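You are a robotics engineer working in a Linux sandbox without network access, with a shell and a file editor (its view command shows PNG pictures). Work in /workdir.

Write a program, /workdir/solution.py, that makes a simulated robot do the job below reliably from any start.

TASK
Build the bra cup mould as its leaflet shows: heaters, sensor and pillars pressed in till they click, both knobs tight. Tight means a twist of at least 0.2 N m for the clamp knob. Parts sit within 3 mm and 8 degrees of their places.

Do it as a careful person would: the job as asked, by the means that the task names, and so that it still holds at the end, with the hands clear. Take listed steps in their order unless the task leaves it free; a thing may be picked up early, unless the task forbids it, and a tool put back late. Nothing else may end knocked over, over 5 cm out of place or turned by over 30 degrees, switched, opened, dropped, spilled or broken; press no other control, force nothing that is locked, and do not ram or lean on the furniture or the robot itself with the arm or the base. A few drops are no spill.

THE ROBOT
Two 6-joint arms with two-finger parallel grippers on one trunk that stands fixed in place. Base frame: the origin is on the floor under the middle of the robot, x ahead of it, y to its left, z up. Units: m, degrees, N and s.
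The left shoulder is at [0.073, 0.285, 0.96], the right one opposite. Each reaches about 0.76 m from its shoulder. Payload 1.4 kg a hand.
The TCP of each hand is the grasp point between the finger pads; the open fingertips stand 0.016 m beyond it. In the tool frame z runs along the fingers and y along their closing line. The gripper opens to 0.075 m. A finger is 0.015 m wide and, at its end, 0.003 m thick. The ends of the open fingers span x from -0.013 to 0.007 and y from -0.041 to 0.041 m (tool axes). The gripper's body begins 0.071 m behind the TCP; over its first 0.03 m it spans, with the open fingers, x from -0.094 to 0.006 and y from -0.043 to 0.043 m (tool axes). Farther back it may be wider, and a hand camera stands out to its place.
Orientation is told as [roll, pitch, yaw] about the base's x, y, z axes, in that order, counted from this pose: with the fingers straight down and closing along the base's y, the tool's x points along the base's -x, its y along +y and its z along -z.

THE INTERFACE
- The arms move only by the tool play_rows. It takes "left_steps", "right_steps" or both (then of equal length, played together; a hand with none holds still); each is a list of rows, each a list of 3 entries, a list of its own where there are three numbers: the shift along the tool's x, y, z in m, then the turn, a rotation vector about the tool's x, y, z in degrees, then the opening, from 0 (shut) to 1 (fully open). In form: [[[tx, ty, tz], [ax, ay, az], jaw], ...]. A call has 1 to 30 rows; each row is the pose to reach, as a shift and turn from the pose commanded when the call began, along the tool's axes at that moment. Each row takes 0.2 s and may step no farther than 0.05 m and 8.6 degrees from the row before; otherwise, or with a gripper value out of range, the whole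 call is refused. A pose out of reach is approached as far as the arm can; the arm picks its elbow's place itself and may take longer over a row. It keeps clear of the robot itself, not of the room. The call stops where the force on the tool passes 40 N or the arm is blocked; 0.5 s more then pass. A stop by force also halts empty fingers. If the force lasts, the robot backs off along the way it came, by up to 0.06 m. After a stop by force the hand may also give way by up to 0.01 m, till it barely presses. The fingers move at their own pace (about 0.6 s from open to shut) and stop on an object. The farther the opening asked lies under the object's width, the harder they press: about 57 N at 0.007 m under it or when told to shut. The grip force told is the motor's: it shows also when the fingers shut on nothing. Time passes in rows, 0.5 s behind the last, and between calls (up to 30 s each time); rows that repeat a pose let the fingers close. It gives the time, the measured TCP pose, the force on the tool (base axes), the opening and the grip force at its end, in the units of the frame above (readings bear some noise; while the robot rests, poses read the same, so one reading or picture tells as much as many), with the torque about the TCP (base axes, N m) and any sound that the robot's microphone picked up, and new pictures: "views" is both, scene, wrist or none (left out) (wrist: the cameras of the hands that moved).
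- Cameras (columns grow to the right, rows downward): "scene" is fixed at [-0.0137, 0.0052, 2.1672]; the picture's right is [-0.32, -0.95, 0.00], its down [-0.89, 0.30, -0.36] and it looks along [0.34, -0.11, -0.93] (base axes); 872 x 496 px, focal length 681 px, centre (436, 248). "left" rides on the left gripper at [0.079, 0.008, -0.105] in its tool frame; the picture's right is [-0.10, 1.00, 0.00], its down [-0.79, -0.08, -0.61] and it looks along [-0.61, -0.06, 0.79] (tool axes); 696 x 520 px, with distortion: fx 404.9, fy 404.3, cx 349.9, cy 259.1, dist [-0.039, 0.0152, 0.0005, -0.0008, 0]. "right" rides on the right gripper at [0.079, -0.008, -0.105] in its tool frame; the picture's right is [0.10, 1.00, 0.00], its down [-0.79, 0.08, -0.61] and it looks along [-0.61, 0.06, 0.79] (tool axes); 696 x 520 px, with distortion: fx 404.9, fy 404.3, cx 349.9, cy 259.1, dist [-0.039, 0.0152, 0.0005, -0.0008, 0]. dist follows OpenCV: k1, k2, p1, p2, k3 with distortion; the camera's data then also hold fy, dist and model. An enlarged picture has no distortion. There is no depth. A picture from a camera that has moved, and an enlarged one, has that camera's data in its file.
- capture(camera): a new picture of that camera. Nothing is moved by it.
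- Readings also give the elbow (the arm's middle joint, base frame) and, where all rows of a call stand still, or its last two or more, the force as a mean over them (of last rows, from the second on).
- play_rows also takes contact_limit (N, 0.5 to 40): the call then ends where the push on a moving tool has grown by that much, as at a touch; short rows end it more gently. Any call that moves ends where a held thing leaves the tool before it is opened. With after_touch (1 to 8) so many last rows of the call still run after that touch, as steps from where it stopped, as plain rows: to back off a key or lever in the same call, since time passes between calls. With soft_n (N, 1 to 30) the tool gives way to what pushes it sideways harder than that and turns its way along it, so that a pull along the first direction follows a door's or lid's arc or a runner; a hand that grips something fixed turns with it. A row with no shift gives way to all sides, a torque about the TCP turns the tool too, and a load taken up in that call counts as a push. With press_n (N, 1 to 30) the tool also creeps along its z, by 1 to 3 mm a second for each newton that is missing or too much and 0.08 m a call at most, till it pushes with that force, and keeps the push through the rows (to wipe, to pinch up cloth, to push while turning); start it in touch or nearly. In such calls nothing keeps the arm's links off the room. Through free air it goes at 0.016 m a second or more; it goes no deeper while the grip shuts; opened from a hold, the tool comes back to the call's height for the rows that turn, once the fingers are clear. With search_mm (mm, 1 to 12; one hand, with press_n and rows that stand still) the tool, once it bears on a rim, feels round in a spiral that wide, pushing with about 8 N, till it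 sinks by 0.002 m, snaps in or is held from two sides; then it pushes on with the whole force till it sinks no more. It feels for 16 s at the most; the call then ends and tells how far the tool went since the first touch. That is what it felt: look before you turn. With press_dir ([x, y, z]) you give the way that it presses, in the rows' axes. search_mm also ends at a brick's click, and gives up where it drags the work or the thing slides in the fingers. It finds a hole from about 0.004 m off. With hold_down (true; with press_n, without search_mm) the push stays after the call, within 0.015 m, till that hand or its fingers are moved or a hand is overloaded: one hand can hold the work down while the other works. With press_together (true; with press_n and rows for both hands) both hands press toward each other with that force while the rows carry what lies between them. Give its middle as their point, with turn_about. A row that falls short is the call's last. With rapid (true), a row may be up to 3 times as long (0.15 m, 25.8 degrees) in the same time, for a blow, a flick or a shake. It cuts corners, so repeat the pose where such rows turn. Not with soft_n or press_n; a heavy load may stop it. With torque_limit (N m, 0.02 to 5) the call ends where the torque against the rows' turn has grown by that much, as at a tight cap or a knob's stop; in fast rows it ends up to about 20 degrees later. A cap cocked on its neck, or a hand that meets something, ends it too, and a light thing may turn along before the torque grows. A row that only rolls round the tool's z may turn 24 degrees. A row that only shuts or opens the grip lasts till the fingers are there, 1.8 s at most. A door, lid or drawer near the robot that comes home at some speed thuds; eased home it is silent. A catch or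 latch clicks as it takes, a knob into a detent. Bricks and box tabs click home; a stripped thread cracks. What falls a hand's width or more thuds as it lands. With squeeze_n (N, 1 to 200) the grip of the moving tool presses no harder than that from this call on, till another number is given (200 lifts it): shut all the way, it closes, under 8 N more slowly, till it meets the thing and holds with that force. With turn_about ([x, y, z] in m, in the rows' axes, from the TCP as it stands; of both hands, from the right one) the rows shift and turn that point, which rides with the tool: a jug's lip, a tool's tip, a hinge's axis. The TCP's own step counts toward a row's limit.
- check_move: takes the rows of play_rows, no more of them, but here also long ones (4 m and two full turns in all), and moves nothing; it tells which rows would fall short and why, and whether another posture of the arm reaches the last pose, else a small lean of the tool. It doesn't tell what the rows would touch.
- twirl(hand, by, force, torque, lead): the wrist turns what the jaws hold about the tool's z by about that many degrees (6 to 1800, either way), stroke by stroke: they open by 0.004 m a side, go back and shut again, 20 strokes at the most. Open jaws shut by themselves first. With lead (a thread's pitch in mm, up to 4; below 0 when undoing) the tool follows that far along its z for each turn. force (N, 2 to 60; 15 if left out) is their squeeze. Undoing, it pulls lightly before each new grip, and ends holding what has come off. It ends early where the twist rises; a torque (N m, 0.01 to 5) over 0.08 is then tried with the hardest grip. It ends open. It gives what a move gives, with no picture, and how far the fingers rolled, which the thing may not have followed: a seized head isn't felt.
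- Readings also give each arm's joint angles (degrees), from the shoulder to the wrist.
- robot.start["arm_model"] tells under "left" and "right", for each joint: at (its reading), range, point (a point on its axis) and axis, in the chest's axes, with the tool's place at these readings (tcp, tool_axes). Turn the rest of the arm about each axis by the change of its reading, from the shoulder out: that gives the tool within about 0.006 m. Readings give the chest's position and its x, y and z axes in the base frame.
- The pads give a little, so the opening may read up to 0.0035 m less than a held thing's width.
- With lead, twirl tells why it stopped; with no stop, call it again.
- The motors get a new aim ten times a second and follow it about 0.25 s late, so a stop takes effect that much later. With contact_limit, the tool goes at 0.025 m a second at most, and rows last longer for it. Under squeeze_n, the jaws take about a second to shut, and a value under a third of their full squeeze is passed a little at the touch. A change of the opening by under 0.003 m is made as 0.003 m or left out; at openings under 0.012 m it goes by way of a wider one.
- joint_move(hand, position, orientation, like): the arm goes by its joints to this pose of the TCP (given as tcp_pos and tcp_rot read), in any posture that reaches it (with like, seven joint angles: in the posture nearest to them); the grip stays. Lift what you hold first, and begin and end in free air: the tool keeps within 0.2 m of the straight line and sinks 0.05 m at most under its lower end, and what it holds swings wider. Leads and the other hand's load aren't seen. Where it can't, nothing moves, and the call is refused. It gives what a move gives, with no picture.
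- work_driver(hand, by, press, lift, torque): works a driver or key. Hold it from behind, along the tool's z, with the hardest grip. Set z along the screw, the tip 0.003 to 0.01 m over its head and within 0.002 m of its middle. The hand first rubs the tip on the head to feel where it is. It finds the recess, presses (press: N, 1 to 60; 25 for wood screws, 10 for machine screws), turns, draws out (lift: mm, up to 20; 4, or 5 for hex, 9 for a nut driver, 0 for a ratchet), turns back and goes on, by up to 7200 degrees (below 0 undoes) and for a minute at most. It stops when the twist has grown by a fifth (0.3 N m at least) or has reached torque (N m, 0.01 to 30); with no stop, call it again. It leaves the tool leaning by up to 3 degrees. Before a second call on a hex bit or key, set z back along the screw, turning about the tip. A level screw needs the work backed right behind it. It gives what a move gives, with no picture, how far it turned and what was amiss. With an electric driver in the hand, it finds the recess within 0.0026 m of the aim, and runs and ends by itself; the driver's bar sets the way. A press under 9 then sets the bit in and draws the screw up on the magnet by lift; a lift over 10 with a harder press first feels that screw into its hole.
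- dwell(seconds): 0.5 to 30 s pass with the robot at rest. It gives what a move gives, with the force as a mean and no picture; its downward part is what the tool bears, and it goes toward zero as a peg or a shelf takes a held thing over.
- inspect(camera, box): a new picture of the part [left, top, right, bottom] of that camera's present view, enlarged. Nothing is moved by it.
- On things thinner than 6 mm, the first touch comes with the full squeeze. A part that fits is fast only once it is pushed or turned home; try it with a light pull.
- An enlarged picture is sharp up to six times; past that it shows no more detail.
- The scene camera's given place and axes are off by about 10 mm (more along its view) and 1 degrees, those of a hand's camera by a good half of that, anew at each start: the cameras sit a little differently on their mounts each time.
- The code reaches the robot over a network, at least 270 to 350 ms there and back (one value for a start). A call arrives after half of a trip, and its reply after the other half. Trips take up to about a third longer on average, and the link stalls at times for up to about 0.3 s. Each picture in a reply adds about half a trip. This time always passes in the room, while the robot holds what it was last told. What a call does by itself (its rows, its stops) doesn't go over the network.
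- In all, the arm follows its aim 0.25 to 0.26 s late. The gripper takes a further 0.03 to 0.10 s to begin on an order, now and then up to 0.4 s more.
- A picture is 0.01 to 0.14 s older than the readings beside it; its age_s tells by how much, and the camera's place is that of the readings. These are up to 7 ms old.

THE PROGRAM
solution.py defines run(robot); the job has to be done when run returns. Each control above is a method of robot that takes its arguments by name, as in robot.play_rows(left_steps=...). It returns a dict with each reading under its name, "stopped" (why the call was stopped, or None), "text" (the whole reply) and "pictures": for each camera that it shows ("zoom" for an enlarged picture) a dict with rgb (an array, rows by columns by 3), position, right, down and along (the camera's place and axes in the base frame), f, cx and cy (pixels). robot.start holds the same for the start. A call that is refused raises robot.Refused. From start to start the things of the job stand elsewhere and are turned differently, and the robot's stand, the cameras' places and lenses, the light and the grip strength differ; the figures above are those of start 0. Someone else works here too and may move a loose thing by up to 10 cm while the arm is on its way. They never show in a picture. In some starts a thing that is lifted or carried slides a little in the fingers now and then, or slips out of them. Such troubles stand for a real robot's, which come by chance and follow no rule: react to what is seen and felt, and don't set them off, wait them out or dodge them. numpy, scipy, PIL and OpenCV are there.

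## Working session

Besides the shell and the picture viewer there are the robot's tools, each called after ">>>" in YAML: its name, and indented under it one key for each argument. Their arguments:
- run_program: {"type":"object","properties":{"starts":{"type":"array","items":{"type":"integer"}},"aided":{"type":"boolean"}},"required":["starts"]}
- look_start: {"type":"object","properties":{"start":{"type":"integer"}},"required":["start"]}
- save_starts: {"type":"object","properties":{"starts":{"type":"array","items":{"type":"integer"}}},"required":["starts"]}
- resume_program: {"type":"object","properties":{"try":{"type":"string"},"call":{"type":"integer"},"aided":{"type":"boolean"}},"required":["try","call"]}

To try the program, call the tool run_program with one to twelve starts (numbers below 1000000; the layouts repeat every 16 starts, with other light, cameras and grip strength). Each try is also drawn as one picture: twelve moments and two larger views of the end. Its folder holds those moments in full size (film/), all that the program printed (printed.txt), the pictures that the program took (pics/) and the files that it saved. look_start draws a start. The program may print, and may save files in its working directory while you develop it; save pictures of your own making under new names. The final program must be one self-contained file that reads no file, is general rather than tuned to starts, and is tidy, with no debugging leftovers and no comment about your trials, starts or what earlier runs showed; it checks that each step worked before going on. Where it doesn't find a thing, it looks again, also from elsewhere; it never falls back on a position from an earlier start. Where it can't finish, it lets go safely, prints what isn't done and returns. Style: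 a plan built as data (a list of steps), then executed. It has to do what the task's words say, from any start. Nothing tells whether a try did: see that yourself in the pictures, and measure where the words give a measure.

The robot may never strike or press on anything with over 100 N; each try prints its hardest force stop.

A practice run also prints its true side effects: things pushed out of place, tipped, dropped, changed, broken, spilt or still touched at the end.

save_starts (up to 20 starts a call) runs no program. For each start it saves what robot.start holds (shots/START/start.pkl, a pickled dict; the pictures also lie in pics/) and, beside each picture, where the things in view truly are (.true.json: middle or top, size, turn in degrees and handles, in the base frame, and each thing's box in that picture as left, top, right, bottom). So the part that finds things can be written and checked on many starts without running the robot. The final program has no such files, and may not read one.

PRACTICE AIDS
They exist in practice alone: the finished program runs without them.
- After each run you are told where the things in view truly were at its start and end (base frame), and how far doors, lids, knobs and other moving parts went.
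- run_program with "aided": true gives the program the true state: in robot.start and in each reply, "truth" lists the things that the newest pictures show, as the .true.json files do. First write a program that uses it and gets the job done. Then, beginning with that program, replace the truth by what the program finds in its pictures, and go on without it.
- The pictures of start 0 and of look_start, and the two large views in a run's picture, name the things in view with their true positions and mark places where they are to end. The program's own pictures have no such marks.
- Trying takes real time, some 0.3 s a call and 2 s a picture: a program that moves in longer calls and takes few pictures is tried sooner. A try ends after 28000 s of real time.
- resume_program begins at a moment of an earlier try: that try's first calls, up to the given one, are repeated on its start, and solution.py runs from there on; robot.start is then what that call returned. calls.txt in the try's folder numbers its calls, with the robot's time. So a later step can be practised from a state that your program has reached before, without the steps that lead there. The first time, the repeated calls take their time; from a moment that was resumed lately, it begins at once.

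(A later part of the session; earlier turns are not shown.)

```bash
cd /workdir; cat dev/devtail.py dev/exp20.py dev/build.py dev/x.sh; cat dev/src/00_head.py; for s in 19 22 23 24 25 26 30 31 32 34 37 61; do echo == $s; cat runs/049_start$s/printed.txt | head -30; done
```

```text
# ---- development aids (never in the final program)
import pickle, os, time, sys, traceback
np.set_printoptions(precision=2, suppress=True, linewidth=200)
def watchdog(seconds):
    import threading, signal
    def bark():
        time.sleep(seconds); print('WATCHDOG', flush=True); os.kill(os.getpid(), signal.SIGINT); time.sleep(10); os._exit(3)
    threading.Thread(target=bark, daemon=True).start()
class Tap:
    """counts and logs calls"""
    def __init__(s, robot, n=0):
        s.robot, s.n, s.start, s.Refused = robot, n, robot.start, robot.Refused
        s.truth = robot.start.get('truth'); s.f = open('log.txt', 'a'); s.t0=time.time()
    def __getattr__(s, name):
        def call(**k):
            r = getattr(s.robot, name)(**k); s.n += 1
            if r.get('truth'): s.truth = r['truth']
            if r.get('truth') and r.get('pictures'):
                with open('truth.pkl', 'ab') as f: pickle.dump((s.n, r['truth']), f)
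            h = k.get('hand') or ('left' if 'left_steps' in k else 'right')
            if 'time' in r:
                extra = ' | '.join(l for l in r['text'].split('\n') if not l.startswith(('left_', 'right_', 'chest', 'time', 'stops so far', 'truth')) and 'joints allow a turn' not in l)[:400]
                s.f.write(f"   #{s.n} t{r['time']} {name} {h[0]} n{len(k.get(h+'_steps',[]))} p{r[h+'_tcp_pos']} F{r[h+'_wrist_force']} w{r[h+'_width']} g{r[h+'_grasp_force']} {extra}\n")
            else: s.f.write(f"   #{s.n} {name} {k}\n")
            s.f.flush()
            return r
        return call
def log(*a):
    with open('log.txt', 'a') as f: print(*a, file=f)
def mm(twist): return (np.asarray(twist) / np.repeat([MM, DEG], 3)).round(1)
class _P(pickle.Pickler):
    def persistent_id(s, o):
        if isinstance(o, Tap): return 'robot'
        if isinstance(o, type) and globals().get(o.__name__) is o and o.__module__==__name__: return 'g:' + o.__name__
        if type(o).__name__ == 'Kind': return 'g:' + next(k for k, v in globals().items() if v is o)
def dump(obj, name):
    with open(name, 'wb') as f: _P(f).dump(obj)
def undump(name, robot=None):
    class U(pickle.Unpickler):
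        def persistent_load(s, i): return robot if i == 'robot' else globals()[i[2:]]
    return U(open(name, 'rb')).load()
def checkpoint(bench, tap):
    dump(bench, f'cp{tap.n}.pkl'); log('CHECKPOINT', tap.n)
def keep(picture, name):
    dump((cv2.imencode('.jpg', picture.rgb, [1, 96])[1], picture.f, picture.centre, picture.place, picture.screen, picture.table_tone), name + '.pic')
def unkeep(name):
    j, f, c, place, screen, *tone = undump(name)
    return Picture(cv2.imdecode(j, 1), f, c, place, *tone).cover(screen)
def overlay(picture, items, name, scale=1, crop=None):
    im = cv2.resize(picture.rgb, None, fx=scale, fy=scale, interpolation=cv2.INTER_CUBIC); allp=[]
    for shape, T in items:
        px = shape.trace(picture, T)[1]; allp.append(px)
        for u in px: cv2.circle(im, tuple(int(v) for v in ((u + 0.5) * scale - 0.5) * 8), 4, (0, 255, 0), -1, cv2.LINE_AA, 3)
    if crop:
        c=np.concatenate(allp); c=((c.min(0)+c.max(0))/2*scale).astype(int); a=np.maximum(c-crop,0); im=im[a[1]:a[1]+2*crop,a[0]:a[0]+2*crop]
    cv2.imwrite(name, im[..., ::-1])

cv2.setNumThreads(1)
def rss():
    import resource
    return resource.getrusage(resource.RUSAGE_SELF).ru_maxrss // 1024
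def profiled(f):
    def g(robot):
        import cProfile, pstats
        p = cProfile.Profile(time.process_time)
        try: return p.runcall(f, robot)
        finally: pstats.Stats(p, stream=open('prof.txt', 'w')).sort_stats('cumtime').print_stats(45)
    return g

def upgrade(B):
    for a in B.arms:
        if not hasattr(a, 'rest'):
            a.rest = watching_posture(a, B.mould.middle); a.origin = None
            a.table_tone = np.median(B.table_tones[a.side], 0) if len(B.table_tones[a.side]) else np.zeros(3)
            B.table_tones[a.side] = [np.reshape(B.table_tones[a.side], (-1, 3))]
    if not hasattr(B, 'setbacks'):
        B.setbacks, B.troubled = 0, False
        for t in B.things: t.sure = t.done or t.merit > 1.05
    return B
def light_dump(B, name):
    keep_ = B.last_pictures, B.table_tones, B.spots, B.bare
    B.last_pictures = B.table_tones = B.spots = B.bare = None
    try: dump(B, name)
    finally: B.last_pictures, B.table_tones, B.spots, B.bare = keep_
def note_aim(B, arm, place):
    B.aim = arm, place; light_dump(B, f'aim{arm.robot.n}.pkl'); del B.aim

def note_trouble(B, step, e):
    tap = B.arms[0].robot
    log('TROUBLE', tap.n, step.name, ':', e, '@', '>'.join(f.name for f in traceback.extract_tb(e.__traceback__)[1:])); dump(B, f'end{tap.n}.pkl')
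    if not isinstance(e, Trouble):
        log('CRASH', traceback.format_exc())
        if STOP_ON_CRASH: print('CRASH', traceback.format_exc()[-300:]); raise SystemExit
    B.troubles = getattr(B, 'troubles', 0) + 1
    B.not_home = getattr(B, 'not_home', 0) + ('not home' in str(e))
    if B.troubles > MAX_TROUBLES or B.not_home > 2 and not B.fitted(HEATER): print('TOO MANY'); raise SystemExit
MAX_TROUBLES = 14
STOP_ON_CRASH = True
def go(B, tap, first=0, last=99, tries=15):
    for step in PLAN[first:last]:
        if step.action is fit_part and B.fitted(step.arguments[0]) >= step.arguments[1]: continue
        log('STEP', step.name, tap.n, 'cpu', round(time.process_time()), 'wall', round(time.time() - tap.t0), 'MB', rss_now(), rss())
        try: ok = attempt(B, replace(step, tries=min(step.tries, tries)))
        except Exception:
            log('CRASH', traceback.format_exc()); print('CRASH', traceback.format_exc()[-300:]); dump(B, f'end{tap.n}.pkl'); return False
        checkpoint(B, tap)
        if not ok:
            print('FAILED', step.name); log('FAILED', step.name); return False
    print('END', tap.n, 'cpu', round(time.process_time()), 'MB', rss()); log('END', tap.n, round(time.time() - tap.t0)); return True
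def run(robot):
    watchdog(8500)
    tap = Tap(robot)
    go(Bench(tap), tap)
"""build.py [tail.py] -> dev build; build.py final -> solution.py without the dev lines"""
import sys,glob
parts=[open(f).read().strip('\n') for f in sorted(glob.glob('/workdir/dev/src/*.py'))]
text='\n\n\n'.join(parts)+'\n'
open('/workdir/dev/core.py','w').write(text)
if sys.argv[1:]==['final']: text=''.join(l for l in text.splitlines(True) if not l.rstrip().endswith('# dev'))
elif len(sys.argv)>1: text+='\n\n'+open('/workdir/dev/devtail.py').read()+'\n\n'+open(sys.argv[1]).read()
open('/workdir/solution.py','w').write(text)
print(len(text.splitlines()),'lines')
#!/bin/bash
cd /workdir && cat dev/explib.py dev/exp$1.py > tmp/e.py && python3 dev/build.py tmp/e.py && python3 -m py_compile solution.py && echo built
"""Builds the bra cup mould of the leaflet with two soft arms.

The world frame is the robot's base frame, levelled on the mould's plate. All lengths are in
metres and all angles in radians. Poses are 4 x 4 matrices, or stacks of them.
"""
import contextlib
import itertools
from dataclasses import dataclass, field, replace
from functools import cached_property, lru_cache

import cv2
import numpy as np
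from scipy.optimize import least_squares
from scipy.spatial import cKDTree
from scipy.spatial.transform import Rotation

MM = 0.001
DEG = np.pi / 180
TABLE = 0.74
X, Y, Z = np.eye(3)


class Trouble(Exception):
    """A step did not work as meant."""
== 19
fetch the parts that lie out of the way: the fingers missed the heater
fit sensor 1 of 1: the sensor is not where it was
fit knob 1 of 2: the knob does not find its seat
fit knob 1 of 2: the fingers have lost the knob
END 908 cpu 181 MB 350
== 22
fit die 2 of 2: the left arm was stopped: stopped in row 5 (left hand): the held thing left the tool; the commanded pose is now the measured one
fit spring 2 of 4: the spring does not stay still in the hand
fit knob 1 of 2: the knob is not where it was
fit knob 2 of 2: the knob does not find its seat
fit knob 2 of 2: the knob is not home
END 1024 cpu 220 MB 341
== 23
END 766 cpu 165 MB 294
== 24
fit heater 4 of 4: the heater is not where it was
fit knob 2 of 2: the left arm was stopped: out of reach
END 842 cpu 195 MB 328
== 25
END 861 cpu 173 MB 291
== 26
fit heater 4 of 4: the heater is not where it was
END 802 cpu 184 MB 382
== 30
fit heater 1 of 4: the heater is not home
fit heater 3 of 4: the heater is not where it was
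fit frame 1 of 1: the plate is not where it was
fit frame 1 of 1: the plate is not where it was
fit knob 1 of 2: the fingers have lost the knob
fit knob 2 of 2: the fingers have lost the knob
fit knob 2 of 2: the fingers have lost the knob
fit knob 2 of 2: the fingers have lost the knob
fit knob 2 of 2: the fingers have lost the knob
fit knob 2 of 2: the fingers have lost the knob
fit knob 2 of 2: the fingers have lost the knob
END 1170 cpu 235 MB 310
== 31
fetch the parts that lie out of the way: the hand does not get to the sensor
fit sensor 1 of 1: the sensor is not where it was
END 821 cpu 178 MB 369
== 32
fit heater 3 of 4: the heater is not where it was
fit pillar 4 of 4: the pillar is not where it was
fit pillar 4 of 4: no pillar is in sight
fit pillar 4 of 4: no pillar is in sight
fit pillar 4 of 4: no pillar is in sight
fit pillar 4 of 4: no grasp takes a pillar to its place
fit pillar 4 of 4: no grasp takes a pillar to its place
fit pillar 4 of 4: no pillar is in sight
WATCHDOG
== 34
fit knob 1 of 2: the right arm does not reach
fit knob 1 of 2: the right arm does not reach
END 756 cpu 164 MB 264
== 37
fit frame 1 of 1: the left arm finds no free way
fit frame 1 of 1: the left arm finds no free way
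END 790 cpu 180 MB 275
== 61
END 784 cpu 158 MB 297
```

```bash
cd /workdir; grep -v "^   #" runs/049_start30/log.txt | sed -n '/STEP fit knob 1/,$p' | cut -c1-150 | grep -v "^host\|^watch\|^plan" | head -150
```

```text
STEP fit knob 1 of 2 866 cpu 174 wall 4177 MB 250 310
recheck knob 0.89 0.88 110 1.0 [ 2.1 -0.6 -1.6 -0.  -0.  -0. ]
recheck knob 0.7 0.91 136 1.0 [-0.7  0.1  1.8 -0.2  0.2 -0. ]
seize knob right miss [-0.2 -0.1  0.7  0.  -0.2  0.4] tilt 44
held knob 0.66 148 [ 1.  -0.3 -3.5  0.2  0.8 -0.2] aside 1 endon 0
peck 0 [ 2.3 -0.2  3.6] drift [0. 0. 0.]
peck 1 [ 1.5 -1.3 -0.5] drift [ 0.8 -0.1  0. ]
peck 2 [-1.8 -0.9 -2. ] drift [ 1.1 -0.4  0. ]
peck 3 [ 0.  -1.7 -1. ] drift [ 0.8 -0.6  0. ]
held knob 0.65 139 [ 0.7 -0.3 -3.   0.1  1.  -0.1] aside 1 endon 0
peck 4 [-0.1 -0.2  3.5] drift [ 0.8 -0.8  0. ]
peck 5 [-1.3 -0.5 -6.5] drift [ 0.7 -0.9  0. ]
peck 5 [-0.4 -1.3 -4.9] drift [ 0.7 -0.9  0. ]
lowered 3.4
put knob height 3.4 heard 
sits knob 0.77 128 [0.5 0.3 0.9] 0.6
knob 0.68 2 7.5 8.0
stroke 0 left 0 7 7 True 0.025 0.07  [ 3.3 -2.1  2.7 -1.1 -0.9  0. ]
stroke 1 left 0 7 7 True 0.0256 0.08  [ 3.6 -1.6  7.2 -1.3 -0.8  0.5]
stroke 2 left 0 7 7 True 0.025 0.02  [ 0.3  0.  -1.9 -0.5  0.1  0.7]
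stroke 3 left 0 7 7 True 0.0256 0.06  [ 3.1 -2.8  6.  -1.5 -0.8  0.6]
stroke 4 left 0 7 7 True 0.0246 0.09  [ 2.9 -2.2  6.3 -1.2 -0.8  0.5]
stroke 5 left 0 7 7 True 0.0256 0.06  [ 4.9 -1.9  6.6 -1.6 -1.   0.1]
stroke 6 left 0 7 7 True 0.0246 0.03  [ 2.8 -1.8  3.3 -1.  -0.7  0.4]
knob 0.34 2 6.7 8.1
stroke 7 left 0 7 7 True 0.0256 0.08  [ 2.  -1.1  4.5 -1.2 -0.4  0.6]
stroke 8 left 0 7 7 True 0.025 0.1  [ 2.6 -2.3  3.7 -1.7 -0.2  0.5]
stroke 9 left 0 7 7 True 0.0256 0.04  [ 2.1 -1.5  2.6 -1.3 -0.6  0.3]
stroke 10 left 0 7 7 True 0.025 0.06  [ 4.1 -1.9  4.  -1.2 -0.7  0.4]
stroke 11 left 0 7 7 True 0.0256 0.04  [ 5.1 -2.9  9.5 -1.6 -1.3  0.2]
stroke 12 left 0 7 7 True 0.025 0.01  [ 2.3 -2.5  4.  -1.3  0.1  0. ]
stroke 13 left 0 7 7 True 0.0253 0.06  [ 4.  -1.9  5.4 -1.2 -0.8  0.2]
knob 0.49 2 5.4 6.2
stroke 14 left 0 7 7 True 0.0253 0.06  [ 4.2 -3.1  7.3 -1.7 -0.8  0.1]
stroke 15 left 0 7 7 True 0.0246 0.07  [ 4.5 -1.3  8.4 -0.9 -1.   0.3]
stroke 16 left 0 7 7 True 0.0256 0.02  [ 3.8 -3.3  7.6 -1.5 -0.9  0.4]
stroke 17 left 0 7 7 True 0.025 0.06  [ 4.3 -3.6  5.8 -1.8 -0.6  0.3]
stroke 18 left 0 7 7 True 0.0256 0.05  [ 4.4 -3.3  8.2 -1.5 -1.2  0.4]
stroke 19 left 0 7 7 True 0.0246 0.05  [ 4.5 -2.7 10.  -1.9 -0.8  0.1]
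stroke 20 left 0 7 7 True 0.0256 0.04  [ 4.5 -2.9  6.4 -1.2 -0.9  0.4]
knob 0.67 2 4.9 4.8
stroke 21 left 0 7 7 True 0.025 0.1  [ 0.6  1.5  2.4  0.4 -0.2  0.7]
stroke 22 left 0 7 7 True 0.0256 0.09  [ 3.1 -0.5  5.8 -0.2 -0.9  0.5]
stroke 23 left 0 7 7 True 0.025 0.05  [0.7 2.  0.6 0.4 0.  0.4]
stroke 24 left 0 7 7 True 0.0259 0.1  [ 1.7  1.   3.   0.  -0.3  0.4]
stroke 25 left 0 7 7 True 0.025 0.09  [0.9 1.5 1.2 0.3 0.  0.4]
stroke 26 left 0 7 7 True 0.0259 0.06  [-0.9  2.3 -3.7  0.4  0.4  0.4]
stroke 27 left 0 7 7 True 0.025 0.01  [ 2.5 -0.1  6.7 -0.2 -0.7  0.5]
knob 0.23 2 3.6 4.3
stroke 28 left 0 7 7 True 0.0259 0.07  [ 0.1  1.1  0.5 -0.  -0.2  0.8]
stroke 29 left 0 7 7 True 0.025 0.08  [ 4.9 -1.7 10.2 -0.8 -1.4  0.7]
stroke 30 left 0 7 7 True 0.0259 0.07  [ 1.4  0.7  2.1  0.  -0.2  0.3]
stroke 31 left 0 7 7 True 0.025 0.09  [ 1.1  0.5  3.   0.1 -0.2  1.1]
stroke 32 left 0 7 7 True 0.0259 0.09  [ 2.2  0.5  4.2 -0.1 -0.4  0.3]
stroke 33 left 0 7 7 True 0.0253 0.04  [-0.2  0.9 -0.   0.2  0.2  0.6]
stroke 34 left 0 7 7 True 0.0256 0.06  [-0.7  2.  -2.   0.2  0.2  0.3]
knob 0.69 2 2.3 2.3
stroke 35 left 0 7 7 True 0.025 0.12  [-2.8  3.1 -2.2  0.9  0.8  1.5]
stroke 36 left 0 7 7 True 0.0259 0.03  [-2.1  3.  -7.7  0.8  1.   0.5]
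stroke 37 left 0 7 7 True 0.025 0.05  [-3.7  3.9 -6.5  1.1  1.1  0.8]
stroke 38 left 0 7 7 True 0.0259 0.07  [-3.3  3.8 -6.   1.   1.1  0.7]
stroke 39 left 0 7 7 True 0.025 0.03  [-2.   2.1 -6.5  0.6  0.7  0.8]
stroke 40 left 0 7 7 True 0.0253 0.11  [-1.9  1.9 -6.   0.7  0.7  1.1]
stroke 41 left 0 7 7 True 0.025 0.44  [-1.1  0.6 -4.7  0.2  1.   2.6]
knob 0.6 2 1.0 1.1
stroke 42 left 2 5 5 True 0.0246 0.54  [ 3.3 -5.2 -3.6 -0.7 -0.5  2.5]
stroke 43 left 2 2 5 False 0.0 -0.02  [10.5 -3.8  8.6 -1.4 -2.7  1. ]
TROUBLE 1006 fit knob 1 of 2 : the fingers have lost the knob @ fit_part>tighten
sits knob 0.91 152 [ 1.2  0.1 -0.9] 0.9
knob 0.72 2 1.0 0.9
stroke 0 left 1 8 8 True 0.0253 0.8  [ 5.2 -6.3  3.1 -1.2 -0.9  3. ]
stroke 1 left 3 6 6 True 0.0243 0.42  [ 5.9 -5.6  7.3 -1.7 -1.6  1.7]
stroke 2 left 3 6 6 True 0.0246 0.42  [ 4.4 -4.2  6.1 -1.4 -1.   1.6]
knob 0.58 2 0.5 0.7
CHECKPOINT 1026
STEP fit knob 2 of 2 1026 cpu 198 wall 6604 MB 253 310
recheck knob 0.66 0.66 103 1.0 [-1.  -1.7 -1.2  0.  -0.2  2.2]
recheck knob 0.59 0.79 132 1.0 [  1.3  -2.4  -3.8  -0.2   0.  177. ]
seize knob left miss [ 0.  -0.2  0.7  0.1 -0.1  0. ] tilt 42
held knob 0.69 160 [5.1 0.9 1.7 0.  0.9 0. ] aside 1 endon 0
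peck 0 [ 0.1  0.4 -7. ] drift [0. 0. 0.]
peck 0 [-2.4 -3.8 -7.7] drift [0. 0. 0.]
lowered 0.0
put knob height 0.0 heard 
sits knob 0.81 136 [ 0.7 -0.2  0.3] 0.6
knob 0.79 2 7.5 7.8
stroke 0 right 0 19 19 True 0.0 0.04  [  8.6 -14.4   0.3  -2.5  -0.3  -0.9]
TROUBLE 1054 fit knob 2 of 2 : the fingers have lost the knob @ fit_part>tighten
sits knob 0.87 188 [ 1.1 -0.6 -0.8] 0.5
knob 0.84 2 7.8 7.9
stroke 0 right 0 19 19 True 0.025 0.03  [-2.6  4.1 -6.4  1.1  0.9 -0.4]
stroke 1 right 0 19 19 True 0.0 0.02  [ 7.2  1.1 11.8  0.6 -1.8 -0.2]
TROUBLE 1065 fit knob 2 of 2 : the fingers have lost the knob @ fit_part>tighten
sits knob 0.93 150 [ 1.6 -1.  -1.7] 1.1
knob 0.79 2 7.4 7.2
stroke 0 right 0 19 19 True 0.025 0.02  [-0.7  1.3 -3.3  0.5  0.8 -0.5]
stroke 1 right 0 19 19 True 0.0 0.04  [ 7.4  1.9 12.3  0.3 -1.7 -0. ]
TROUBLE 1077 fit knob 2 of 2 : the fingers have lost the knob @ fit_part>tighten
sits knob 0.15 135 [1.1 1.3 0. ] 0.5
sits knob 0.92 103 [ 0.7  0.9 -4.2] 0.8
knob 0.8 2 6.7 6.7
stroke 0 right 0 19 19 True 0.0 0.03  [ 7.3 -1.8 11.2 -0.2 -1.6  0.1]
TROUBLE 1089 fit knob 2 of 2 : the fingers have lost the knob @ fit_part>tighten
sits knob 0.87 172 [ 1.  -0.7 -0.7] 0.8
knob 0.82 2 6.7 6.7
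stroke 0 right 0 19 19 True 0.025 0.01  [-0.7  3.1 -8.3  1.   0.7 -0.5]
stroke 1 right 0 19 19 True 0.025 0.09  [-0.9  3.1 -5.5  0.8  0.6 -0. ]
stroke 2 right 0 19 19 True 0.025 -0.03  [-0.2  2.3 -2.   0.4  0.3 -0.2]
stroke 3 right 0 19 19 True 0.025 0.07  [-1.2  2.9 -3.3  0.8  0.9 -0.6]
stroke 4 right 0 19 19 True 0.025 0.03  [-1.2  3.1 -7.8  1.   0.8 -0.6]
stroke 5 right 0 19 19 True 0.025 -0.03  [-0.8  3.  -1.1  0.7  0.4 -0. ]
stroke 6 right 0 19 19 True 0.0 0.02  [ 7.6  2.8 12.7  0.7 -1.7  0. ]
TROUBLE 1110 fit knob 2 of 2 : the fingers have lost the knob @ fit_part>tighten
sits knob 0.95 135 [ 1.4 -1.  -1.1] 1.0
knob 0.82 2 3.8 3.8
stroke 0 right 0 19 19 True 0.0246 0.04  [-1.4  3.2 -1.   0.7 -0.  -0.5]
stroke 1 right 0 19 19 True 0.0 -0.01  [ 9.2  3.5 11.2  0.7 -2.6 -0.3]
TROUBLE 1122 fit knob 2 of 2 : the fingers have lost the knob @ fit_part>tighten
sits knob 0.8 154 [ 1.1 -0.5 -0.9] 1.1
knob 0.81 2 3.3 3.3
stroke 0 right 0 19 19 True 0.025 -0.07  [-0.8  0.8  0.4  0.5  0.8 -0. ]
stroke 1 right 0 19 19 True 0.025 0.04  [-1.4  2.7 -4.7  0.7  0.7 -0.4]
stroke 2 right 0 19 19 True 0.025 -0.02  [-0.7  1.7 -5.6  0.6  0.6 -0.4]
stroke 3 right 6 13 13 True 0.0253 0.04  [-0.6  2.   2.1  0.4 -0.3  0.5]
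stroke 4 right 6 13 13 True 0.025 0.1  [-0.4  2.6  3.   0.3 -0.6  0.7]
stroke 5 right 6 13 13 True 0.0256 0.09  [-0.4  2.5  3.7  0.4 -0.6  0.6]
stroke 6 right 6 13 13 True 0.0246 0.01  [ 0.3  2.1  3.6  0.4 -0.5  0.9]
knob 0.76 2 1.1 1.2
stroke 7 right 6 13 13 True 0.0256 0.03  [ 0.4  0.9  1.6  0.2 -0.6  0.6]
stroke 8 right 6 13 13 True 0.0246 0.04  [ 1.6  1.4  3.7  0.4 -1.1  0.8]
stroke 9 right 6 13 13 True 0.0256 0.0  [ 0.9  1.   3.8  0.1 -0.7  0.9]
stroke 10 right 6 13 13 True 0.025 0.2  [ 2.3  1.1  3.6  0.3 -0.8  1.3]
stroke 11 right 8 11 11 True 0.025 0.28  [ 0.6  1.   2.3  0.2 -0.9  2.7]
stroke 12 right 8 11 11 True 0.0246 0.38  [ 3.5  2.8  5.2  0.2 -1.8  2.4]
stroke 13 right 8 11 11 True 0.0243 0.41  [ 4.8  2.3  5.7  0.9 -1.8  2.1]
knob 0.78 2 0.2 0.5
stroke 14 right 8 11 11 True 0.0256 0.52  [-0.8  0.7  2.5 -0.3 -0.4  3.6]
knob 0.78 2 0.4 0.8
CHECKPOINT 1169
STEP take the hands clear 1169 cpu 235 wall 8193 MB 254 310
CHECKPOINT 1170
END 1170 8201
```

```bash
cd /workdir; cat dev/src/30_arm.py
```

```text
# ------------------------------------------------------------------ the arms

SHOULDER, UPPER_ARM, FOREARM, WRIST, HAND_LENGTH, HAND_OFFSET = 0.02, 0.264, 0.2522, 0.074, 0.1663, 0.044
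ELBOW_BEND = 13.76 * DEG
JOINT_RANGE = np.array([[-146, -86.8, 4, -86.8, -86.8, -116.8], [171, 116.8, 174, 86.8, 86.8, 116.8]]) * DEG
STIFFNESS = np.array([80.0, 80.0, 80.0, 10.0, 10.0, 10.0])
FRICTION = np.array([0.24, 0.85, 0.6, 0.4, 0.46, 0.42]) * DEG
AIM_NOISE = 0.35 * DEG
GEAR_GIVE = np.array([0.05, 0.07, 0.03, 0.4, 0.2, 0.0]) * DEG
GEAR_PLAY = np.array([0.2, 0.0, 0.0, 0.08, 0.07, 0.07]) * DEG
PLAY_TORQUE = np.array([0.2, 0.2, 0.2, 0.04, 0.04, 0.04])
LINK_MASSES = np.array([1.24, 0.85, 0.46, 0.35, 0.55])
# How far off may be: the base's place and turn, the joint zeros, the camera's place and turn.
ERROR_SIZES = np.repeat([20 * MM, 1.5 * DEG, 3 * DEG, 3 * DEG, 7 * MM, 0.4 * DEG], 3)
FULL_OPENING = 0.075
FOLDED = np.array([0, -40, 100, 76, 0, 0]) * DEG


def link_frames(q):
    """Frames at the shoulder, the elbow, the two wrist joints and the TCP, in the arm's base."""
    q = np.moveaxis(q, -1, 0)
    shoulder = rot("z", q[0]) @ shift(SHOULDER) @ rot("y", q[1])
    elbow = shoulder @ shift(z=UPPER_ARM) @ rot("y", q[2] - ELBOW_BEND)
    pitch = elbow @ shift(z=FOREARM) @ rot("y", q[3] + ELBOW_BEND)
    yaw = pitch @ shift(z=WRIST) @ rot("x", q[4])
    return shoulder, elbow, pitch, yaw, yaw @ rot("z", q[5]) @ shift(HAND_OFFSET, 0, HAND_LENGTH)


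def forward(q):
    return link_frames(q)[-1]


def backward(T):
    """Joint angles for TCP poses in the arm's base; not a number where out of reach."""
    wrist = (T @ shift(-HAND_OFFSET, 0, -HAND_LENGTH))[..., :3, 3]
    heading = np.arctan2(wrist[..., 1], wrist[..., 0])
    turned = rot("z", -heading) @ T
    pitch = np.arctan2(turned[..., 0, 2], turned[..., 2, 2]) % (2 * np.pi)
    yaw = -np.arcsin(np.clip(turned[..., 1, 2], -1, 1))
    rolled = rot("x", -yaw) @ rot("y", -pitch) @ turned
    out = np.hypot(wrist[..., 0], wrist[..., 1]) - SHOULDER - WRIST * np.sin(pitch)
    up = wrist[..., 2] - WRIST * np.cos(pitch)
    cosine = (out ** 2 + up ** 2 - UPPER_ARM ** 2 - FOREARM ** 2) / (2 * UPPER_ARM * FOREARM)
    bend = np.arccos(np.where(np.abs(cosine) < 1, cosine, np.nan))
    lift = np.arctan2(out, up) - np.arctan2(FOREARM * np.sin(bend), UPPER_ARM + FOREARM * np.cos(bend))
    return np.stack([heading, lift, bend + ELBOW_BEND, pitch - lift - bend - ELBOW_BEND, yaw,
                     np.arctan2(rolled[..., 1, 0], rolled[..., 0, 0])], -1)


def joint_axes(q):
    """A point on each joint's axis, the axes, and the TCP pose."""
    shoulder, elbow, pitch, yaw, tcp = link_frames(q)
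    points = np.array([np.zeros(3)] + [T[:3, 3] for T in (shoulder, elbow, pitch, yaw, yaw)])
    return points, np.array([Z, shoulder[:3, 1], elbow[:3, 1], pitch[:3, 1], yaw[:3, 0], yaw[:3, 2]]), tcp


def jacobian(q):
    points, axes, tcp = joint_axes(q)
    return np.c_[np.cross(axes, tcp[:3, 3] - points), axes].T


def holding_torque(q):
    """The torques with which the motors bear the arm's own weight."""
    p, axes, tcp = joint_axes(q)
    centres = np.array([(p[1] + p[2]) / 2, 0.45 * p[2] + 0.55 * p[3], 0.2 * p[3] + 0.8 * p[4], p[4],
                        p[4] + tcp[:3, :3] @ [0.005, 0, 0.085]])
    arms = np.cross(centres[None] - p[:, None], 9.81 * Z) * LINK_MASSES[:, None]
    return np.triu(np.einsum("jmk,jk->jm", arms, axes), -1).sum(1)


def gear_slip(q, command):
    """How far the links trail what the motors read."""
    torque = STIFFNESS * (command - q) + holding_torque(q)
    return GEAR_GIVE * torque + GEAR_PLAY * np.tanh(torque / PLAY_TORQUE)


class Arm:
    """One arm: its calibrated kinematics, and moves that allow for its friction and softness.

    Joint angles are those of the links; only `motors` and `command` are as the motors read them.
    """

    def __init__(self, robot, side):
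        self.robot, self.side = robot, side
        self.sign = 1 if side == "right" else -1
        self.mirror = np.array([self.sign, 1, 1, 1, self.sign, self.sign])
        self.limits = np.sort(JOINT_RANGE * self.mirror, 0)
        self.given_base = shift(0.06, -0.3 * self.sign, 0.96)
        self.errors, self.views = np.zeros(18), []
        self.read(robot.start)
        self.given_mount = inverse(self.given_base @ forward(self.motors)) @ given_place(robot.start["pictures"][side])
        self.command = self.motors.copy()
        self.opening = FULL_OPENING
        self.lags = np.array([-FRICTION, FRICTION])
        self.rising = np.ones(6, bool)
        self.rest, self.table_tone = FOLDED, np.zeros(3)
        self.held = self.grasp = self.seized = self.origin = None
        self.loaded = self.lost = False
        self.heard = ""

    def read(self, reply):
        angles = np.delete(reply[self.side + "_joint angles"], 2) - np.array([0, 0, 0, 0, 90, 0])
        axes = Rotation.from_euler("xyz", reply[self.side + "_tcp_rot"], degrees=True).as_matrix()
        tcp = pose(reply[self.side + "_tcp_pos"], axes) @ rot("y", np.pi)
        self.motors = np.nanmean([angles * DEG * self.mirror, backward(inverse(self.given_base) @ tcp)], 0)
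        self.width = reply[self.side + "_width"]
        self.reply = reply

    def call(self, control, **arguments):
        try:
            self.read(getattr(self.robot, control)(**arguments))
        except self.robot.Refused as refusal:
            raise Trouble(f"the {self.side} arm refused a move: {refusal}") from refusal
        self.heard += str(self.reply.get("heard") or "")
        return self.reply

    @property
    def base(self):
        return moved(self.given_base, self.errors[:6])

    @property
    def joints(self):
        return self.motors + self.errors[6:12] - gear_slip(self.motors, self.command)

    @property
    def tool(self):
        return self.base @ forward(self.joints)

    @property
    def mount(self):
        return moved(self.given_mount, self.errors[12:])

    def solve(self, T):
        return backward(inverse(self.base) @ T)

    def room(self, q):
        """The least angle left to a joint's limit; below zero where out of reach."""
        motors = q - self.errors[6:12]
        room = np.minimum(motors - self.limits[0], self.limits[1] - motors)
        room[..., 2] = np.minimum(room[..., 2], np.minimum(q[..., 2], motors[..., 2]) - ELBOW_BEND - 12 * DEG)
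        return np.nan_to_num(room.min(-1), nan=-1.0)

    def calibrate(self, place):
        """Refit the arm's errors, given where its camera truly is now."""
        self.views.append((self.motors - gear_slip(self.motors, self.command), place))
        joints, places = map(np.array, zip(*self.views))

        def misfit(sizes):
            errors = sizes * ERROR_SIZES
            camera = moved(self.given_base, errors[:6]) @ forward(joints + errors[6:12]) @ moved(self.given_mount, errors[12:])
            off = difference(camera @ shift(z=0.2), places @ shift(z=0.2))
            return np.r_[(off / np.repeat([0.5 * MM, 0.12 * DEG], 3)).ravel(), sizes]

        self.errors = least_squares(misfit, self.errors / ERROR_SIZES, loss="soft_l1", f_scale=2.0).x * ERROR_SIZES

    def resync(self):
        """Make the commanded pose known again, by an absolute move to where the arm is."""
        T = self.given_base @ forward(self.motors)
        angles = Rotation.from_matrix((T @ rot("y", np.pi))[:3, :3]).as_euler("xyz", degrees=True)
        command = self.motors.copy()
        with contextlib.suppress(Trouble):
            self.call("joint_move", hand=self.side, position=T[:3, 3].tolist(), orientation=angles.tolist())
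            self.command, self.lost = command, False

    def send(self, commands, **options):
        """Play motor commands as rows, split where they are too long."""
        steps, last, longest = [], self.command, np.array([0.045, 8 * DEG]) * (3 if options.get("rapid") else 1)
        for command in np.clip(commands, self.limits[0] + 0.3 * DEG, self.limits[1] - 0.3 * DEG):
            command[2] = max(command[2], ELBOW_BEND + 4 * DEG)
            for count in range(1, 80):
                part = np.linspace(last, command, count + 1)
                poses = forward(part)
                twists = difference(poses[1:], poses[:-1])
                if (np.linalg.norm(twists.reshape(-1, 2, 3), axis=2) < longest).all():
                    break
            steps += list(part[1:])
            last = command
        while steps:
            twists = difference(inverse(forward(self.command)) @ forward(np.array(steps[:30])), np.eye(4))
            rows = [[t[:3].tolist(), (t[3:] / DEG).tolist(), self.opening / FULL_OPENING]
                    for t in itertools.takewhile(lambda t: np.linalg.norm(t[3:]) < 160 * DEG, twists)]
            self.call("play_rows", **{self.side + "_steps": rows}, **options)
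            self.command, steps = steps[len(rows) - 1], steps[len(rows):]
            if self.reply["stopped"] or "short by" in self.reply["text"]:
                self.command, self.lost = self.motors.copy(), True
                raise Trouble(f"the {self.side} arm was stopped: {self.reply['stopped'] or 'out of reach'}")

    def burden(self, q):
        """The wrench with which the tool bears what it carries."""
        if not self.loaded:
            return np.zeros(6)
        weight = 9.81 * self.held.kind.mass * Z
        lever = forward(q)[:3, :3] @ (inverse(self.grasp.pose) @ shift(z=self.held.kind.middle))[:3, 3]
        return np.r_[weight, np.cross(lever, weight)]

    def follow(self, path, wrench=np.zeros(6), learn=True, opening=None, **options):
        """Lead the links along joint angles, pushing with a wrench (or one for each point), once the fingers have an opening.

        Each motor that has to move is told to go farther by the lag that its friction causes. In free
        air the lag is learnt from where the arm comes to rest.
        """
        last, commands = self.joints, []
        if opening is not None:
            self.opening, commands = opening, [self.command]
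        idle = np.abs(path - last).max(0) < 0.17 * DEG
        for q, push in zip(path, np.broadcast_to(wrench, (len(path), 6))):
            self.rising = np.where(np.abs(q - last) > 0.15 * DEG, q > last, self.rising)
            last = np.where(np.abs(q - last) > 0.15 * DEG, q, last)
            lag = np.where(idle, self.lags.mean(0), np.where(self.rising, self.lags[1], self.lags[0]))
            strain = jacobian(q).T @ push / STIFFNESS
            lag = lag + strain + jacobian(q).T @ self.burden(q) / STIFFNESS + idle * np.clip(strain / 8, -FRICTION, FRICTION)
            commands.append(q - self.errors[6:12] + gear_slip(q, q + lag) + lag)
        self.send(np.array(commands), **options)
        if learn:
            miss = np.clip(path[-1] - self.joints, -2 * DEG, 2 * DEG)
            miss = 0.5 * miss - 0.35 * np.clip(miss, -AIM_NOISE, AIM_NOISE)
            self.lags += miss * np.where([~self.rising, self.rising], 1.0, 0.7)
            middle = np.clip(self.lags.mean(0), -4 * DEG, 4 * DEG)
            half = np.clip((self.lags[1] - self.lags[0]) / 2, 0.5 * FRICTION, 1.6 * FRICTION)
            self.lags = np.array([middle - half, middle + half])

    def reach(self, poses):
        path = self.solve(poses)
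        if self.room(path).min() < -0.5 * DEG:
            raise Trouble(f"the {self.side} arm does not reach")
        return path

    def line(self, T, step=0.015, **options):
        """Move the tool straight to a pose."""
        twist = difference(T, self.tool)
        count = int(max(np.linalg.norm(twist[:3]) / step, np.linalg.norm(twist[3:]) / (5 * DEG))) + 1
        self.follow(self.reach(between(self.tool, T, count)), **options)

    def push(self, poses, forces, way=-Z, lever=np.zeros(3), **options):
        """Lead the tool through poses where it may touch things, with a force at each; tell whether nothing stopped it.

        The forces act along a way, and at a lever from the TCP.
        """
        path = self.reach(np.array(poses))
        try:
            self.follow(path, np.outer(np.broadcast_to(forces, len(path)), np.r_[way, np.cross(lever, way)]), learn=False, **options)
        except Trouble:
            return False
        return True

    def relax(self):
        """Stop pushing, and bear no load."""
        self.loaded = False
        calm = self.motors + self.lags.mean(0)
        with contextlib.suppress(Trouble):
            self.send(np.linspace(self.command, calm, 2 + int(np.abs(calm - self.command).max() / (3 * DEG)))[1:])

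    def miss(self, T):
        """How far the fingers are from a pose."""
        twist = difference(T, self.tool)
        return np.linalg.norm(twist[:3]) + 0.02 * np.linalg.norm(twist[3:])

    def settle(self, T, tolerance=1.5 * MM, tries=3):
        for _ in range(tries):
            if self.miss(T) < tolerance:
                break
            self.line(T)

    def grip(self, opening, **options):
        self.opening = float(np.clip(opening, 0, FULL_OPENING))
        self.send(np.array([self.command]), **options)
        return self.width

    def look(self):
        return Picture.of(self.robot.capture(camera=self.side)["pictures"][self.side], self.tool @ self.mount, self.table_tone)

    def zoom(self, corners):
        """An enlarged picture of a part of what the camera sees."""
        data = self.robot.inspect(camera=self.side, box=[float(v) for v in corners])["pictures"]["zoom"]
        given = self.given_base @ forward(self.motors) @ self.given_mount
        return Picture.of(data, self.tool @ self.mount @ inverse(given) @ given_place(data), self.table_tone)
```

```bash
cd /workdir; sed -n '/#1050 /,/#1112 /p' runs/049_start30/log.txt | grep -v "capture\|inspect\|^host\|^watch" | cut -c1-170; grep -n "KNOB" dev/src/40_models.py
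```

```text
knob 0.79 2 7.5 7.8
   #1052 t2540.8 play_rows r n7 p[0.5129, -0.0437, 0.8377] F[-3.3, -2.6, 0.0] w0.0442 g0.1 
   #1053 t2544.5 play_rows r n14 p[0.5127, -0.0455, 0.8379] F[1.5, 0.2, -0.7] w0.0442 g0.0 
   #1054 t2550.2 play_rows r n22 p[0.5208, -0.0509, 0.8401] F[2.2, -0.2, 3.0] w0.0 g45.5 
stroke 0 right 0 19 19 True 0.0 0.04  [  8.6 -14.4   0.3  -2.5  -0.3  -0.9]
TROUBLE 1054 fit knob 2 of 2 : the fingers have lost the knob @ fit_part>tighten
   #1055 t2551.5 play_rows r n2 p[0.5261, -0.0519, 0.8455] F[-3.8, -3.7, -0.3] w0.0 g45.5 
   #1056 t2553.0 play_rows r n1 p[0.5271, -0.0509, 0.8467] F[-1.1, -1.4, -0.4] w0.0442 g0.1 
sits knob 0.87 188 [ 1.1 -0.6 -0.8] 0.5
   #1058 t2561.7 play_rows r n28 p[0.4846, -0.0604, 0.8735] F[1.6, 2.8, -0.3] w0.0442 g0.0 
knob 0.84 2 7.8 7.9
   #1061 t2566.1 play_rows r n7 p[0.5119, -0.0443, 0.8348] F[-2.1, -2.2, 0.3] w0.0442 g0.0 
   #1062 t2569.7 play_rows r n13 p[0.5139, -0.0474, 0.8355] F[2.5, 1.3, 0.5] w0.0442 g0.4 
   #1063 t2575.1 play_rows r n21 p[0.511, -0.0355, 0.8324] F[-1.9, -0.1, 0.2] w0.025 g59.2 
stroke 0 right 0 19 19 True 0.025 0.03  [-2.6  4.1 -6.4  1.1  0.9 -0.4]
   #1064 t2580.6 play_rows r n22 p[0.5155, -0.0469, 0.8411] F[-0.9, -0.6, 0.3] w0.0442 g0.0 
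   #1065 t2585.8 play_rows r n21 p[0.5204, -0.0379, 0.848] F[-3.4, -3.6, 4.3] w0.0 g44.7 
stroke 1 right 0 19 19 True 0.0 0.02  [ 7.2  1.1 11.8  0.6 -1.8 -0.2]
TROUBLE 1065 fit knob 2 of 2 : the fingers have lost the knob @ fit_part>tighten
   #1066 t2587.0 play_rows r n1 p[0.5231, -0.0378, 0.8494] F[2.9, 2.6, 0.2] w0.0 g44.8 
   #1067 t2588.4 play_rows r n1 p[0.524, -0.0369, 0.8493] F[0.3, 1.6, 0.6] w0.0442 g0.1 
   #1068 t2590.3 play_rows r n5 p[0.5128, -0.0247, 0.9076] F[-3.1, -2.7, -0.5] w0.0442 g0.2 
sits knob 0.93 150 [ 1.6 -1.  -1.7] 1.1
   #1070 t2598.6 play_rows r n26 p[0.4842, -0.0574, 0.88] F[3.1, 2.0, -0.5] w0.0442 g0.2 
knob 0.79 2 7.4 7.2
   #1073 t2603.3 play_rows r n7 p[0.5103, -0.0423, 0.8391] F[-1.7, -1.4, -0.1] w0.0442 g0.1 
   #1074 t2607.1 play_rows r n14 p[0.5101, -0.0468, 0.8335] F[3.4, 1.1, -0.9] w0.0442 g0.6 
   #1075 t2612.3 play_rows r n21 p[0.5129, -0.0376, 0.835] F[-1.8, -1.4, 0.7] w0.025 g59.2 
stroke 0 right 0 19 19 True 0.025 0.02  [-0.7  1.3 -3.3  0.5  0.8 -0.5]
   #1076 t2618.1 play_rows r n22 p[0.5195, -0.0435, 0.8407] F[1.6, 0.5, 1.2] w0.0438 g0.1 
   #1077 t2623.6 play_rows r n21 p[0.5208, -0.0372, 0.8487] F[-0.4, -1.2, 1.9] w0.0 g41.6 
stroke 1 right 0 19 19 True 0.0 0.04  [ 7.4  1.9 12.3  0.3 -1.7 -0. ]
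TROUBLE 1077 fit knob 2 of 2 : the fingers have lost the knob @ fit_part>tighten
   #1078 t2624.7 play_rows r n1 p[0.5252, -0.035, 0.8543] F[-3.9, -3.7, -0.1] w0.0 g41.4 
   #1079 t2626.1 play_rows r n1 p[0.526, -0.0353, 0.8558] F[-2.1, -1.7, 0.5] w0.0442 g0.0 
   #1080 t2628.0 play_rows r n5 p[0.5051, -0.0138, 0.9044] F[-0.8, -1.1, -0.2] w0.0442 g0.1 
sits knob 0.15 135 [1.1 1.3 0. ] 0.5
   #1082 t2633.9 play_rows r n17 p[0.5211, -0.0728, 0.9012] F[-1.5, -0.3, 0.0] w0.0749 g0.0 
sits knob 0.92 103 [ 0.7  0.9 -4.2] 0.8
   #1084 t2640.3 play_rows r n20 p[0.4898, -0.0565, 0.8816] F[4.0, 1.0, 0.6] w0.0442 g0.0 
knob 0.8 2 6.7 6.7
   #1087 t2645.0 play_rows r n7 p[0.5102, -0.0413, 0.8414] F[-3.3, -2.6, 0.1] w0.0442 g0.1 
   #1088 t2648.7 play_rows r n14 p[0.5124, -0.0421, 0.8353] F[1.2, 1.2, -0.5] w0.0442 g0.0 
   #1089 t2654.2 play_rows r n22 p[0.5194, -0.0392, 0.848] F[-1.8, -2.8, 1.7] w0.0 g41.8 
stroke 0 right 0 19 19 True 0.0 0.03  [ 7.3 -1.8 11.2 -0.2 -1.6  0.1]
TROUBLE 1089 fit knob 2 of 2 : the fingers have lost the knob @ fit_part>tighten
   #1090 t2655.2 play_rows r n1 p[0.5228, -0.0406, 0.8506] F[-4.0, -2.0, -1.2] w0.0 g41.7 
   #1091 t2656.7 play_rows r n1 p[0.5222, -0.0397, 0.8511] F[0.4, -0.3, -0.7] w0.0442 g0.1 
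sits knob 0.87 172 [ 1.  -0.7 -0.7] 0.8
   #1093 t2664.3 play_rows r n24 p[0.4838, -0.0583, 0.8763] F[-0.6, 0.5, 0.5] w0.0442 g0.1 
knob 0.82 2 6.7 6.7
   #1096 t2668.9 play_rows r n7 p[0.5112, -0.0425, 0.8368] F[-3.0, -1.7, -0.6] w0.0442 g0.0 
   #1097 t2672.6 play_rows r n14 p[0.5121, -0.045, 0.8359] F[2.5, 1.5, 0.6] w0.0442 g0.7 
   #1098 t2678.5 play_rows r n22 p[0.5125, -0.0366, 0.8295] F[-2.3, -2.2, 0.2] w0.025 g57.8 
stroke 0 right 0 19 19 True 0.025 0.01  [-0.7  3.1 -8.3  1.   0.7 -0.5]
   #1099 t2684.0 play_rows r n22 p[0.5102, -0.0464, 0.8327] F[1.5, 1.2, -0.3] w0.0442 g0.7 
   #1100 t2690.0 play_rows r n22 p[0.512, -0.0364, 0.8311] F[-5.2, -4.7, 0.4] w0.025 g59.0 
stroke 1 right 0 19 19 True 0.025 0.09  [-0.9  3.1 -5.5  0.8  0.6 -0. ]
   #1101 t2695.5 play_rows r n22 p[0.5113, -0.0464, 0.8325] F[3.9, 1.8, 0.5] w0.0442 g0.7 
   #1102 t2701.2 play_rows r n21 p[0.513, -0.0377, 0.8342] F[-5.1, -4.0, -0.4] w0.025 g59.4 
stroke 2 right 0 19 19 True 0.025 -0.03  [-0.2  2.3 -2.   0.4  0.3 -0.2]
   #1103 t2706.6 play_rows r n22 p[0.5116, -0.0466, 0.8342] F[2.2, 0.9, 0.8] w0.0438 g0.6 
   #1104 t2712.5 play_rows r n22 p[0.512, -0.0369, 0.8326] F[-4.7, -3.8, 1.0] w0.025 g59.2 
stroke 3 right 0 19 19 True 0.025 0.07  [-1.2  2.9 -3.3  0.8  0.9 -0.6]
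   #1105 t2718.0 play_rows r n22 p[0.5141, -0.0446, 0.8323] F[5.9, 2.4, -0.6] w0.0438 g0.6 
   #1106 t2723.7 play_rows r n21 p[0.512, -0.0364, 0.828] F[-3.7, -3.5, 0.2] w0.025 g58.6 
stroke 4 right 0 19 19 True 0.025 0.03  [-1.2  3.1 -7.8  1.   0.8 -0.6]
   #1107 t2729.2 play_rows r n22 p[0.5128, -0.0451, 0.8346] F[1.8, 1.1, 0.7] w0.0442 g0.8 
   #1108 t2734.7 play_rows r n22 p[0.5123, -0.0366, 0.8333] F[-2.3, -2.3, 0.1] w0.025 g59.6 
stroke 5 right 0 19 19 True 0.025 -0.03  [-0.8  3.  -1.1  0.7  0.4 -0. ]
   #1109 t2740.2 play_rows r n22 p[0.5175, -0.0436, 0.8379] F[3.3, 1.6, 0.6] w0.0438 g0.1 
   #1110 t2745.7 play_rows r n21 p[0.5205, -0.0367, 0.8456] F[2.1, 0.7, 4.3] w0.0 g45.4 
stroke 6 right 0 19 19 True 0.0 0.02  [ 7.6  2.8 12.7  0.7 -1.7  0. ]
TROUBLE 1110 fit knob 2 of 2 : the fingers have lost the knob @ fit_part>tighten
   #1111 t2746.7 play_rows r n1 p[0.5229, -0.0355, 0.8491] F[-4.4, -1.9, -0.9] w0.0 g45.8 
   #1112 t2748.0 play_rows r n1 p[0.5233, -0.036, 0.8494] F[-1.2, -1.8, 0.2] w0.0435 g0.1 
153:KNOB = Kind("knob", 2, turned([(9, 0), (9, 4), (14, 4), (14, 14)], [(14, 4, 0), (14, 14, 0), (4.3, 14, 0)]), "black", 22 * MM,
175:         (PLATE, SPRING): (PILLAR_HOLES, 0, 69), (PLATE, FRAME): ([(0, 0)], 46, 23), (PLATE, KNOB): (STUDS, 59.5, 7),
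179:PARTS = (HEATER, SENSOR, PILLAR, DIE, SPRING, FRAME, KNOB)
```

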